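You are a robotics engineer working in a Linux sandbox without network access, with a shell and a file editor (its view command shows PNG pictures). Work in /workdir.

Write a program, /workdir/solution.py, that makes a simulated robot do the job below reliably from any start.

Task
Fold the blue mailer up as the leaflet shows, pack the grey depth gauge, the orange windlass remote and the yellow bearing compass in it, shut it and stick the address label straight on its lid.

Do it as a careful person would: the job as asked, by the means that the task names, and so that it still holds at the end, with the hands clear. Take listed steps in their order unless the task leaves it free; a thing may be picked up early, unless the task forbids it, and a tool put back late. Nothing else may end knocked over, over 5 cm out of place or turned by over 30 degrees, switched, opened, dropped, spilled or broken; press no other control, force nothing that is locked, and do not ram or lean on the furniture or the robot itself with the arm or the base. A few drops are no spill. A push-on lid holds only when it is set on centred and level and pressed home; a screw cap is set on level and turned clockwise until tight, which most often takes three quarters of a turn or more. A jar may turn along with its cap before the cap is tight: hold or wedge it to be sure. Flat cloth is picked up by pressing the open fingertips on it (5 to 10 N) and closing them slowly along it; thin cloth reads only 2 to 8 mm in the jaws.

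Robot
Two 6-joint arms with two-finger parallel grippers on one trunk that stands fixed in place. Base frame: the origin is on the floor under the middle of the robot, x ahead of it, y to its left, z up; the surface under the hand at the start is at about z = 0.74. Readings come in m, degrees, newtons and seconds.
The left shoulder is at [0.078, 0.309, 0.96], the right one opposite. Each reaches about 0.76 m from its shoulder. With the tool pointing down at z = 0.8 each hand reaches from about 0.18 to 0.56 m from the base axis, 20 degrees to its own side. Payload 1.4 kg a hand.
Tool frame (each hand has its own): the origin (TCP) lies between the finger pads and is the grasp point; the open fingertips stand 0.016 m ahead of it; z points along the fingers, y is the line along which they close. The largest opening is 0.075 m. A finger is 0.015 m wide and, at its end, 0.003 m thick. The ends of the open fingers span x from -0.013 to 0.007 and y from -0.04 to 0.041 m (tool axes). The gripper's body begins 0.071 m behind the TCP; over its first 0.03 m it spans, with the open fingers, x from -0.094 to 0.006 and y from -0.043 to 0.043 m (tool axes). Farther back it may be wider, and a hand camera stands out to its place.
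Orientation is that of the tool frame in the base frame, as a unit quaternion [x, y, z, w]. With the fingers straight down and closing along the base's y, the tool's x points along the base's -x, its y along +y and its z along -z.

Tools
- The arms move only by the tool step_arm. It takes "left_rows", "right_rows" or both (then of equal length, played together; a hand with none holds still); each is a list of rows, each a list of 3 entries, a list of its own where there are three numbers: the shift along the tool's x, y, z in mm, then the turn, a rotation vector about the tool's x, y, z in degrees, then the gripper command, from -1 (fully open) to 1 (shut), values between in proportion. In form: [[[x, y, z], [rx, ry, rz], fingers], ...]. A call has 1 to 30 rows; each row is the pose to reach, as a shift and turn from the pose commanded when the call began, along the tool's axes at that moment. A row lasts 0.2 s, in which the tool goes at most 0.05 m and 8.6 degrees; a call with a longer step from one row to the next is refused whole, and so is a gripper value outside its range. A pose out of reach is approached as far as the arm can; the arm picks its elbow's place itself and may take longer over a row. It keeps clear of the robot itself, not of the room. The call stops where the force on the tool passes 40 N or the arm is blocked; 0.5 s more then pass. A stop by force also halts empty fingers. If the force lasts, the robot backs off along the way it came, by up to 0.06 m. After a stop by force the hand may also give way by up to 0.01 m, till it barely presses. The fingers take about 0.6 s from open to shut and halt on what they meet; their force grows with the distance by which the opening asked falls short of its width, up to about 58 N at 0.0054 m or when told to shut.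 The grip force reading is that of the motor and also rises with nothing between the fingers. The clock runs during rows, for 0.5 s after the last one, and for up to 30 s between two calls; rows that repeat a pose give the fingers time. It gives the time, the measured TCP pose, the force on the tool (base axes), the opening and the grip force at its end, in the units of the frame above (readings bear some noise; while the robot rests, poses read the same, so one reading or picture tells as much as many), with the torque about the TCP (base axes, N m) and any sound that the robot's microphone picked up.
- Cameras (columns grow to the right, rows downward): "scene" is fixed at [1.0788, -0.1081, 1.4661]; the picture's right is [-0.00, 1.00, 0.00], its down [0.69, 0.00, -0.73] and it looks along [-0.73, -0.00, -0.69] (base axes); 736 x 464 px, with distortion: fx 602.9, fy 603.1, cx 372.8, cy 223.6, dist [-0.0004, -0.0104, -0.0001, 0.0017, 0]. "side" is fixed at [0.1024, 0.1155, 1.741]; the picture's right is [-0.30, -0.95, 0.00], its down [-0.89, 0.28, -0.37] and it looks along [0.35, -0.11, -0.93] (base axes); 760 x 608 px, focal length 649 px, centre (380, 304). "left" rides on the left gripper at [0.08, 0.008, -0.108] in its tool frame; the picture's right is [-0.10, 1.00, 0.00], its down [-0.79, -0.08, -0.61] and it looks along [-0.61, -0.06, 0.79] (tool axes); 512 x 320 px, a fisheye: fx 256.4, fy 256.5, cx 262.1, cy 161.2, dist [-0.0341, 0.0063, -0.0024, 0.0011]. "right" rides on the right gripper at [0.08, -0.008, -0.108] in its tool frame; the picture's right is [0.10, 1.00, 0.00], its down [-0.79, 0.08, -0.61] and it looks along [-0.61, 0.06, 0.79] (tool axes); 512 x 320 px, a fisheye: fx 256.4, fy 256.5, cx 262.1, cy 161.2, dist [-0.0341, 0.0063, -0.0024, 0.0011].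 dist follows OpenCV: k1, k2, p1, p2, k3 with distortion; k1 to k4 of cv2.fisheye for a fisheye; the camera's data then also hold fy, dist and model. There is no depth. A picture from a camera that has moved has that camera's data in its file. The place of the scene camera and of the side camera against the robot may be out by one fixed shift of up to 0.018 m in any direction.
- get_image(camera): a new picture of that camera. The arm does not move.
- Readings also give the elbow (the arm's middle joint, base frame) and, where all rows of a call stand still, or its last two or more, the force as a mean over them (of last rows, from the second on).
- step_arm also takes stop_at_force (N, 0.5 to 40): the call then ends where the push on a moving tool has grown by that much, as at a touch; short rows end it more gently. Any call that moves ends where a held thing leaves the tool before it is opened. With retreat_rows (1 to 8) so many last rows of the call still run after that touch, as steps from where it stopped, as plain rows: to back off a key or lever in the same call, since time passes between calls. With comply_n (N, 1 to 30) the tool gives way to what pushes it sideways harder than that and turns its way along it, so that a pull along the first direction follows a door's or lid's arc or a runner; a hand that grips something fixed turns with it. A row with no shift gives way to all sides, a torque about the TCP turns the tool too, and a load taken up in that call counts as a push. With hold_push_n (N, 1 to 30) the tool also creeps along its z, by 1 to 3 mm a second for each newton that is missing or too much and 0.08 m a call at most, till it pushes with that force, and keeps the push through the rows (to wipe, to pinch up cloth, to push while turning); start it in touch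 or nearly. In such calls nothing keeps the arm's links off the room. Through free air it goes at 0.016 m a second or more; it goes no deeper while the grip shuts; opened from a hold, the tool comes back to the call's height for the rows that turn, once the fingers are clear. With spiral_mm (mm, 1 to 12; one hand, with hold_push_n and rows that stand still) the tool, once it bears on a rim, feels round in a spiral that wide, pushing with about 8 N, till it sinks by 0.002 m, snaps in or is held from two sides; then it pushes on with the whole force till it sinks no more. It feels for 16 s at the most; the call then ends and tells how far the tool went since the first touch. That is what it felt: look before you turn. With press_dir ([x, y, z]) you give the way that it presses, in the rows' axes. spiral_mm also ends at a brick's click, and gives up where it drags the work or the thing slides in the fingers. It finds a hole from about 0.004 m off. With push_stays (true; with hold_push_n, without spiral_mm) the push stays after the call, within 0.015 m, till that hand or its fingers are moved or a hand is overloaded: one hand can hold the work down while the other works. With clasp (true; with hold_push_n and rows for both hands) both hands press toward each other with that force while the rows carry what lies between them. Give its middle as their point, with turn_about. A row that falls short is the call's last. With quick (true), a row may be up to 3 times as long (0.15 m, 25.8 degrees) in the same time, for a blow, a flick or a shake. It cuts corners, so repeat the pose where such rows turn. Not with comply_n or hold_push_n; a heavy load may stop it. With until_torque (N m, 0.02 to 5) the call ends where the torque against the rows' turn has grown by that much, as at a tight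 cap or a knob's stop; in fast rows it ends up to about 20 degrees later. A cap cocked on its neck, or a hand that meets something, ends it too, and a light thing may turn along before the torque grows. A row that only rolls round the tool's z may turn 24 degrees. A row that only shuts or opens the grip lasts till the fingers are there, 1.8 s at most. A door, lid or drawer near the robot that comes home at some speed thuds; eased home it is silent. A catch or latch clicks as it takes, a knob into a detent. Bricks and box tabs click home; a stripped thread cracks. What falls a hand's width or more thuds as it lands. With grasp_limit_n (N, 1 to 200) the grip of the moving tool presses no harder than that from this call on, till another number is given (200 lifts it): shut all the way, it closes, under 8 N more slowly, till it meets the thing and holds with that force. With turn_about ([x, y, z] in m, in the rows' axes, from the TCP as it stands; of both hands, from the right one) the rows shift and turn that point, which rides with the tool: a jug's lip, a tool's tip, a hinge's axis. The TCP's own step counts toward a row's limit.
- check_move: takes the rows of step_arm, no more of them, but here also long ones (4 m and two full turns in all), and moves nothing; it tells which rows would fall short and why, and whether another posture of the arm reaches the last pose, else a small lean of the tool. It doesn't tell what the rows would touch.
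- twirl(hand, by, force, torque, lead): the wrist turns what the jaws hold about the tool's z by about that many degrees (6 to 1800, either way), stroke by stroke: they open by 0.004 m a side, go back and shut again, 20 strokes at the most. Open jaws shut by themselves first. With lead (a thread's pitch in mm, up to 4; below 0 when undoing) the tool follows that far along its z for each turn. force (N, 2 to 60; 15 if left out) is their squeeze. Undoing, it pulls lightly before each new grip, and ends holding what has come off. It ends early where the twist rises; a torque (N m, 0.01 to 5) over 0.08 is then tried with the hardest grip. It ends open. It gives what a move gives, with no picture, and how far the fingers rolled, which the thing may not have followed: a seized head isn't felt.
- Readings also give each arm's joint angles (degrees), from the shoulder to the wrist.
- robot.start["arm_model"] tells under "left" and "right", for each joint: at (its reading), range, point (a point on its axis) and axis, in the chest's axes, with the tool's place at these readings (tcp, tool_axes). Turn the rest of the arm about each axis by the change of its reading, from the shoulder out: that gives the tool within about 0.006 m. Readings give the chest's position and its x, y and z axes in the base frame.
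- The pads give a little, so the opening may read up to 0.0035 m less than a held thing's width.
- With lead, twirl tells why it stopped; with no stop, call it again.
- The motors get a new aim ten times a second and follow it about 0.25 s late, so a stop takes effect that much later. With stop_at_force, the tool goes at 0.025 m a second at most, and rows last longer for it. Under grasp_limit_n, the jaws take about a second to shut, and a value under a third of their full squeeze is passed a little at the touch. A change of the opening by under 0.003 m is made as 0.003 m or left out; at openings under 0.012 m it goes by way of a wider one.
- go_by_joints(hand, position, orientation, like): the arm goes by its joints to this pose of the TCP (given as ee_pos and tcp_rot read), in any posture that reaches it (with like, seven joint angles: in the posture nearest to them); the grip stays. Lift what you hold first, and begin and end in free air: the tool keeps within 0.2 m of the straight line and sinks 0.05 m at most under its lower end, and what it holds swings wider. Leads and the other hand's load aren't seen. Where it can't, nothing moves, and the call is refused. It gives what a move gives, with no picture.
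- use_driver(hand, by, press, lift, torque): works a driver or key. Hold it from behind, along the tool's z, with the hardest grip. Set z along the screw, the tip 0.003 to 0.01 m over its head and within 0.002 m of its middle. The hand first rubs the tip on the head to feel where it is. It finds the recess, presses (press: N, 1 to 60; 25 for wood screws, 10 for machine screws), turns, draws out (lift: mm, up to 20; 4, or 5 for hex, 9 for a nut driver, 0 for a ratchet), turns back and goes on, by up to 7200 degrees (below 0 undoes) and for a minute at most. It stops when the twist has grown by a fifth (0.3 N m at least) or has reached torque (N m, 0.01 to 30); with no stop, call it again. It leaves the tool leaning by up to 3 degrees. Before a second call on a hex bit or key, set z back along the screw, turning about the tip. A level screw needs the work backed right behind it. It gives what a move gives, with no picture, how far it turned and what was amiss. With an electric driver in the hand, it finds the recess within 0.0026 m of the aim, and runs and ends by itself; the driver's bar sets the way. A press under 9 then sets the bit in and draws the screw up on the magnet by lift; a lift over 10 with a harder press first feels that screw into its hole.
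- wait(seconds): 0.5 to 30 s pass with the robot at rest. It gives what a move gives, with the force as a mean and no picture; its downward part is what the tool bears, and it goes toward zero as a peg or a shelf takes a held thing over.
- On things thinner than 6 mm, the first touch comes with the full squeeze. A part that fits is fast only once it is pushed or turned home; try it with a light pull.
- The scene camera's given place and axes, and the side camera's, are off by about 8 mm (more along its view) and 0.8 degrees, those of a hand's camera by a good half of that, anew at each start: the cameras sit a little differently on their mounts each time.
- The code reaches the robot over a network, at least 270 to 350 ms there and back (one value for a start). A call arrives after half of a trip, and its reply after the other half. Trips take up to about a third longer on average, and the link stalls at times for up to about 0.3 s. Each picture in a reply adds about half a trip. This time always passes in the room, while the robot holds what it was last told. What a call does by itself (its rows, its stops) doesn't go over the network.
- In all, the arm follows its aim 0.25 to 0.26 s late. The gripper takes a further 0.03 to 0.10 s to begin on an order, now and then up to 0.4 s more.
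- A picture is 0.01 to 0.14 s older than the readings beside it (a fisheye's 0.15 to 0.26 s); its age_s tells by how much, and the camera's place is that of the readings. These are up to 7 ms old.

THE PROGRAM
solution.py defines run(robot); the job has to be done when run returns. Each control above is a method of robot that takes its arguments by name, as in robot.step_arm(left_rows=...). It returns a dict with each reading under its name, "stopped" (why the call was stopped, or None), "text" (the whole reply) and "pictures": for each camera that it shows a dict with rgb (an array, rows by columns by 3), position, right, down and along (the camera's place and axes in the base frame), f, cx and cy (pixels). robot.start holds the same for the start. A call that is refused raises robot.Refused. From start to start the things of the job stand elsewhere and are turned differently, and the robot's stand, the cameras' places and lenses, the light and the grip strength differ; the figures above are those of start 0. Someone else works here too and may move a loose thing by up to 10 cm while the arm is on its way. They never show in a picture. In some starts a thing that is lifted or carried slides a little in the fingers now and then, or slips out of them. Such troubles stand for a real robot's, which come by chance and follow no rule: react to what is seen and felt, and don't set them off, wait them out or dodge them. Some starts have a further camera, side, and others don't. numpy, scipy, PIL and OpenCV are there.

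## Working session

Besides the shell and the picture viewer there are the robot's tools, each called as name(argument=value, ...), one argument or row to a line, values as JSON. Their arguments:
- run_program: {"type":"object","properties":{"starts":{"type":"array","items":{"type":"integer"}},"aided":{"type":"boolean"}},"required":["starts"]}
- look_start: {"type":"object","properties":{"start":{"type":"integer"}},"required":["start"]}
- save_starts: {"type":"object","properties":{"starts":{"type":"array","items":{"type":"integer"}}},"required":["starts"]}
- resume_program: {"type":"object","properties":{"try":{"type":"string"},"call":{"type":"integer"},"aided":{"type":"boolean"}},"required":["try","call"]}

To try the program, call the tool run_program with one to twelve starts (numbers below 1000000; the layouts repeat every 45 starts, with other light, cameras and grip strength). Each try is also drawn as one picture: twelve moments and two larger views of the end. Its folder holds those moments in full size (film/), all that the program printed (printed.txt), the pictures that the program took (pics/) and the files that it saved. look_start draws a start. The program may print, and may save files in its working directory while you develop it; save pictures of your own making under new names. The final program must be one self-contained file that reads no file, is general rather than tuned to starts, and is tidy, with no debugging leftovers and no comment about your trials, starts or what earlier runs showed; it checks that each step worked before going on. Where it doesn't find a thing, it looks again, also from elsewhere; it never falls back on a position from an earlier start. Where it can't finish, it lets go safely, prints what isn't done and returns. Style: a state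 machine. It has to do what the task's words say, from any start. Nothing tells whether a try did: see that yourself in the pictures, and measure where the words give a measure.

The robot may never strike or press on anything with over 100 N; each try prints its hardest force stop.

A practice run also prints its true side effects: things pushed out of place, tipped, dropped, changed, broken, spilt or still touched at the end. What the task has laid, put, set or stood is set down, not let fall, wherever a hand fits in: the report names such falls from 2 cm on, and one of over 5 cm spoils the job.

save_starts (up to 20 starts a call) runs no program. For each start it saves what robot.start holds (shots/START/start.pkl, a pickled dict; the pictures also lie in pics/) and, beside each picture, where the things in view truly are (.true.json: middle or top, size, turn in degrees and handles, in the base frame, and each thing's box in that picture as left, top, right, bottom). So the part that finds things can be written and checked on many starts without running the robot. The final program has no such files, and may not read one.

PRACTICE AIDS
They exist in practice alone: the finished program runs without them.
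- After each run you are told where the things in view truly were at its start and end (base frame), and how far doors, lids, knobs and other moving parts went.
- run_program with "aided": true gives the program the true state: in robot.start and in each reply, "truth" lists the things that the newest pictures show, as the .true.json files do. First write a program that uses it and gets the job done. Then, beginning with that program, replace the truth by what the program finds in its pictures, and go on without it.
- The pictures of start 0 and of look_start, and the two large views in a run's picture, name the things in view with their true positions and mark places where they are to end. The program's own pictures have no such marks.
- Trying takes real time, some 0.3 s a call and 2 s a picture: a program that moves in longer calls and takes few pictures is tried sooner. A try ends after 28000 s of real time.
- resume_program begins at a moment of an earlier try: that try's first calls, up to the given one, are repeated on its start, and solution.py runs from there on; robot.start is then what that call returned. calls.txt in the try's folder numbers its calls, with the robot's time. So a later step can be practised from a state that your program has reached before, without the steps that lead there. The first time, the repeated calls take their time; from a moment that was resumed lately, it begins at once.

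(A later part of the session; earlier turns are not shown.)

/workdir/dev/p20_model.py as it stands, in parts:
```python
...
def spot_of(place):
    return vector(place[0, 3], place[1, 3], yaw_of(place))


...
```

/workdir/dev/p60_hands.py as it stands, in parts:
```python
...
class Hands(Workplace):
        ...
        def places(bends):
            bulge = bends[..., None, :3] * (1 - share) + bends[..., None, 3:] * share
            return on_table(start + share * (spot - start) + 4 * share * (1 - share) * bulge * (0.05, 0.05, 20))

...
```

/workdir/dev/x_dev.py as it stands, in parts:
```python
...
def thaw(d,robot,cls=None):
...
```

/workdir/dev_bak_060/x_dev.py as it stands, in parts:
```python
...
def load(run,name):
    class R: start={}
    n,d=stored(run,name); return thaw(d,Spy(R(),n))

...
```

View /workdir/v/a.png

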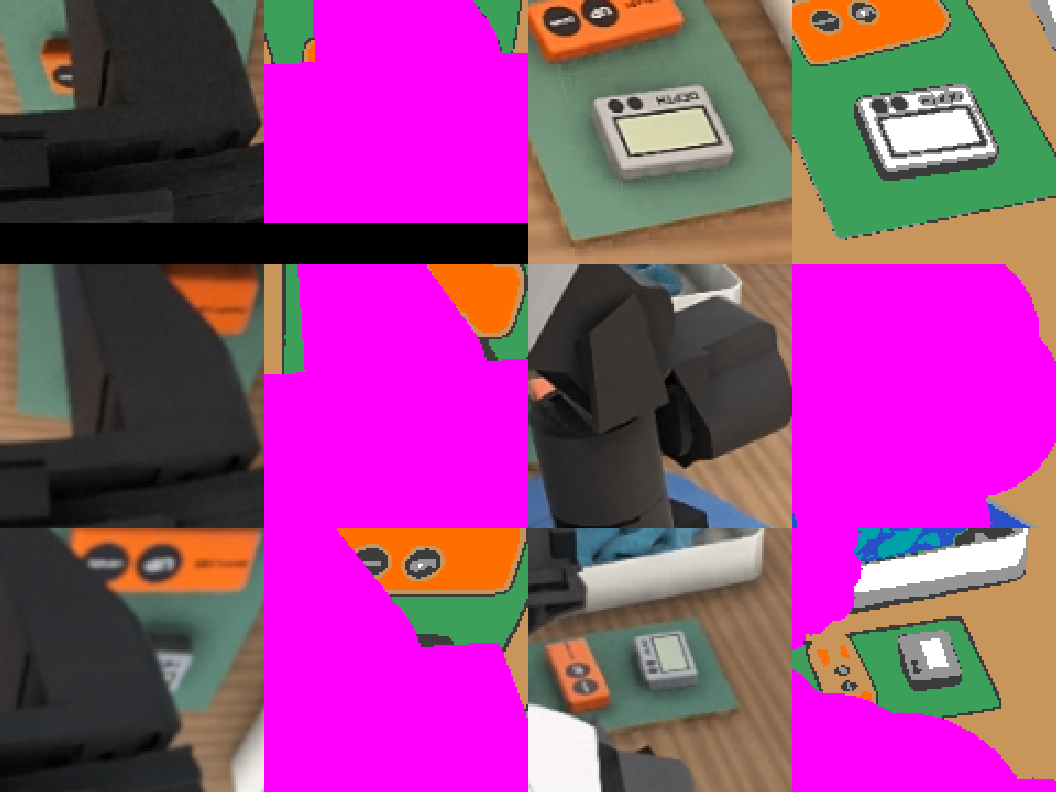

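```bash
cd /workdir/dev; python3 - <<'E'
from lib import *
for f in sorted(glob.glob('/workdir/runs/06[23]_*/log.pkl')):
    run=f.split('/')[-2]; L=pickle.load(open(f,'rb'))
    S=[l['state'] for l in L if 'label' in l['state'].get('places',{})]
    if not S: continue
    j=thaw(S[0],None); m=spot_of(j.mailer.place)
    print(run,m.round(2),'board',(spot_of(j.places['board'])-m*(1,1,0)).round(2),'label',(spot_of(j.places['label'])-m*(1,1,0)).round(2),'leaflet',(spot_of(j.places['leaflet'])-m*(1,1,0)).round(2) if 'leaflet' in j.places else None)
E
cat p20_model.py p57_pack.py
```

```text
062_start14 [ 0.38 -0.04 14.12] board [ 0.15  0.31 -4.  ] label [ 0.14 -0.3  36.74] leaflet None
062_start26 [ 0.39 -0.04 -9.41] board [ 0.14  0.32 -5.62] label [  0.12  -0.27 -17.31] leaflet None
062_start3 [ 0.36 -0.06 26.91] board [ 0.11  0.33 -4.86] label [  0.1   -0.3  -17.27] leaflet [0.33 0.04 8.  ]
063_start1 [ 0.36 -0.08 22.65] board [ 0.18  0.3  -2.54] label [  0.15  -0.32 -11.2 ] leaflet None
063_start10 [ 0.35 -0.1  18.66] board [0.18 0.34 0.22] label [  0.16  -0.25 -17.47] leaflet None
063_start11 [  0.35  -0.02 -10.96] board [0.26 0.29 4.58] label [ 0.13 -0.32 22.62] leaflet [ 0.33 -0.16 -6.  ]
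063_start12 [ 0.34 -0.18  0.6 ] board [ 0.2   0.36 -1.81] label [  0.18  -0.26 -14.88] leaflet None
063_start13 [ 0.44 -0.21 22.67] board [ 0.14  0.33 -0.41] label [  0.18  -0.23 -34.36] leaflet [ 0.35  0.04 -6.  ]
063_start2 [ 0.24 -0.12  0.38] board [ 0.2   0.31 -0.01] label [  0.18  -0.29 -19.01] leaflet [ 0.39 -0.07 -8.  ]
063_start4 [ 0.41 -0.14 16.09] board [ 0.2   0.37 -1.91] label [ 0.19 -0.3   8.61] leaflet None
063_start5 [ 0.34  0.01 23.02] board [ 0.19  0.31 -6.55] label [ 0.22 -0.3  22.83] leaflet None
063_start6 [ 0.24 -0.02 14.81] board [  0.19   0.34 -11.51] label [ 0.18 -0.25 22.35] leaflet [  0.4    0.14 -14.  ]
063_start7 [ 0.34 -0.08 16.29] board [  0.17   0.34 -11.39] label [  0.2   -0.28 -13.72] leaflet None
063_start8 [ 0.27  0.01 14.27] board [ 0.17  0.32 -5.67] label [  0.18  -0.27 -16.84] leaflet [ 0.36  0.05 -4.  ]
063_start9 [ 0.32 -0.14 -5.93] board [ 0.15  0.36 -4.84] label [ 0.19 -0.24  2.01] leaflet None


# ---------------------------------------------------------------- the mailer
# Its own frame lies on the table under the middle of the floor panel: u (x) points to the
# back wall, v (y) to the left. Outlines are in mm, for the flat blank.

TABLE = 0.74
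CARD = 0.003


def on_table(spot):
    """The frame at (x, y, yaw) on the table."""
    spot = np.asarray(spot, float)
    return frame(turn(Z, spot[..., 2]), vector(spot[..., 0], spot[..., 1], TABLE))


def spot_of(place):
    return vector(place[0, 3], place[1, 3], yaw_of(place))


def mirrored(half):
    return list(half) + [(u, -v) for u, v in reversed(half)]


def mailer_panels():
    """name: (parent, point on the crease, crease axis, outline)"""
    tuck = [(248.4, 87.5), (286, 87.5), (294.4, 85.8), (301.6, 81), (306.3, 74), (308, 65.5)]
    panels = {
        'floor': (None, (0, 0), Z, mirrored([(-61.5, 103.3), (61.5, 103.3)])),
        'front': ('floor', (-61.5, 0), Y, mirrored([(-128.3, 100), (-61.5, 100)])),
        'back': ('floor', (61.5, 0), -Y, mirrored([(61.5, 100), (128.5, 100)])),
        'lid': ('back', (128.5, 0), -Y, mirrored([(128.5, 92), (248.4, 92)])),
        'tuck': ('lid', (248.4, 0), -Y, mirrored(tuck)),
    }
    ear = [(65, 100), (65, 155), (67.5, 157.5), (111, 157.5), (124, 133), (126.3, 100)]
    wing = [(130, 92), (133.5, 105), (144, 121), (161, 136.5), (182, 150.5), (221, 150.5), (241, 92)]
    for name, s in SIDE.items():
        for part, parent, crease, outline in (
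                ('front ear', 'front', 100, [(-u, v) for u, v in ear]),
                ('back ear', 'back', 100, ear),
                ('outer', 'floor', 103.3, [(-63, 103.3), (-63, 170.3), (63, 170.3), (63, 103.3)]),
                ('top', name + ' outer', 170.3, [(-59, 170.3), (-59, 177.1), (59, 177.1), (59, 170.3)]),
                ('inner', name + ' top', 177.1, [(-58.5, 177.1), (-56.5, 242.5), (56.5, 242.5), (58.5, 177.1)]),
                ('wing', 'lid', 92, wing)):
            panels[name + ' ' + part] = (parent, (0, s * crease), s * X, [(u, s * v) for u, v in outline])
    result = {}
    for name, (parent, point, axis, outline) in panels.items():
        outline = np.array(outline, float) / 1000
        if cv2.contourArea(outline.astype(np.float32), oriented=True) < 0:
            outline = outline[::-1]
        result[name] = (parent, np.array([point[0] / 1000, point[1] / 1000, CARD / 2]), axis, outline)
    return result


PANELS = mailer_panels()
NAMES = list(PANELS)
CREASE_POINTS, CREASE_AXES = (np.array([panel[k] for panel in PANELS.values()]) for k in (1, 2))


class Mailer:
    """Where the mailer lies, how far each crease is folded (degrees) and with what share of its full moment it resists."""

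    def __init__(self, place, folds=()):
        self.place = place
        self.folds = {name: 0.0 for name in NAMES[1:]} | dict(folds)
        self.efforts = dict.fromkeys(self.folds, 0.0)

    def folded(self, folds):
        return Mailer(self.place, self.folds | folds)

    def at(self, place):
        return Mailer(place, self.folds)

    def frames(self):
        """For each panel the frame that takes it from the flat blank to where it is."""
        frames = [self.place]
        for name, own in zip(NAMES[1:], hinge(CREASE_POINTS[1:], CREASE_AXES[1:], list(self.folds.values()))):
            frames.append(frames[NAMES.index(PANELS[name][0])] @ own)
        return np.array(frames)

    def panel(self, name):
        return self.frames()[NAMES.index(name)]


# ---------------------------------------------------------------- ways to handle the items

SLOTS = dict(zip(ITEMS, ((0.012, 0.051), (0.006, -0.002), (0.008, -0.056))))


def item_balls(shape):
    """An item as balls in its own frame."""
    (length, width), radius = shape.half - 0.011, 0.012
    return np.array([(x, y, shape.height / 2, radius) for x in np.linspace(-length, length, 4) for y in (-width, 0, width)])


def item_grip(shape, along, lean, flip):
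    """The tool's pose in the frame of an item that it holds across its width."""
    return tool_at(leaning(90 - 90 * sign(flip), 0, lean), vector(along, 0, 0.0055), vector(corner(lean), 0, TIP))


def take(mailer, shape, place, grip, askew, tilt):
    """Takes an item up; the jaws may come down askew, and then turn it as they shut."""
    width, middle = 2 * shape.half[1], np.array([0, 0, shape.height / 2])
    slant = np.radians(askew) * (shape.turns > 1)
    chord = width / np.cos(slant) + 0.014 * abs(np.tan(slant))
    opening = np.minimum(chord + 0.016, OPEN)
    pose = place @ frame(turn(Z, askew)) @ hinge(middle, X, tilt) @ grip
    return Manoeuvre(
        margins=[(OPEN - chord) / 0.008], liking=-(slant / 0.6) ** 2 - (tilt / 15) ** 2,
        hover=[Step(backed_off(pose, 0.04), opening, card=mailer)], enter=[Step(pose, opening, card=mailer)],
        shut=[Step(pose, width, told=0)] * 2,
        lift=[Step(shift(0, 0, 0.01) @ pose, width, told=0), Step(backed_off(shift(0, 0, 0.015) @ pose, 0.03), width, card=mailer, told=0)])


def nudge(mailer, shape, place, face, offset, length, *angles):
    """Pushes an item along and round with the shut fingers; also gives where that should leave it."""
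    inward = turned(turn(Z, 90 * np.floor(face)), X)
    half, beside = np.r_[shape.half, 0], cross(Z, inward)
    contact = -inward * half + scaled(beside * half, offset)
    rotation, way, angle = leaning(*angles), turned(place, inward), 0
    rim = (FINGER_RIM - (0, 0, TIP)) @ np.swapaxes(rotation, -1, -2)
    rise = 0.004 - rim[..., 2].min(-1)
    ahead = np.where(rim[..., 2] + rise[..., None] < shape.height + 0.002, (rim * way[..., None, :]).sum(-1), -1).max(-1)
    for _ in range(4):
        lever = turned(turn(Z, angle), contact)
        angle = angle + np.degrees(cross(lever, inward)[..., 2] * length / 4 / (size(half) ** 2 / 3 + size(contact) ** 2))
    after = place @ frame(turn(Z, angle), contact + scaled(inward, length) - turned(turn(Z, angle), contact))

    def step(on, up=0.0, force=0.0):
        tip = carry(place, contact) + scaled(way, on - ahead) + scaled(Z, rise + up)
        return Step(tool_at(rotation, tip), 0, force * way, card=mailer)

    return after, Manoeuvre(hover=[step(-0.006, 0.026)], enter=[step(-0.006)], work=[step(0), step(length, 0, 0.7)],
                            leave=[step(length - 0.005), step(length - 0.005, 0.03)])


def lay(mailer, shape, place, grip, cant, drop=0.09):
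    """Lowers an item to its place, canted about its length, and lets it go."""
    width = 2 * shape.half[1]
    pose = place @ hinge(vector(0, -sign(cant) * shape.half[1], 0), X, cant) @ grip
    free = shift(*(mailer.place[:3, 0] * -0.005)) @ pose
    return Manoeuvre(
        liking=-(cant / 20) ** 2, hover=[Step(shift(0, 0, drop) @ free, width, card=mailer, told=0)],
        lower=[Step(shift(0, 0, up) @ free, width, card=mailer, told=0) for up in (0.05, 0.025)]
        + [Step(shift(0, 0, 0.006) @ pose, width, told=0), Step(pose, width, -2 * Z, told=0)],
        leave=[Step(pose, width + 0.005, card=mailer)] * 2
        + [Step(shift(0, 0, up) @ free, width + 0.005, card=mailer) for up in (0.035, 0.08)])


def fetching(fetch, bring):
    """A manoeuvre at a loose thing and one at the mailer, as one."""
    for step in fetch.steps:
        step.loose = True
    return Manoeuvre(list(fetch.margins) + list(bring.margins), fetch.liking + bring.liking, **fetch.parts,
                     **{'then ' + part: steps for part, steps in bring.parts.items()})
```

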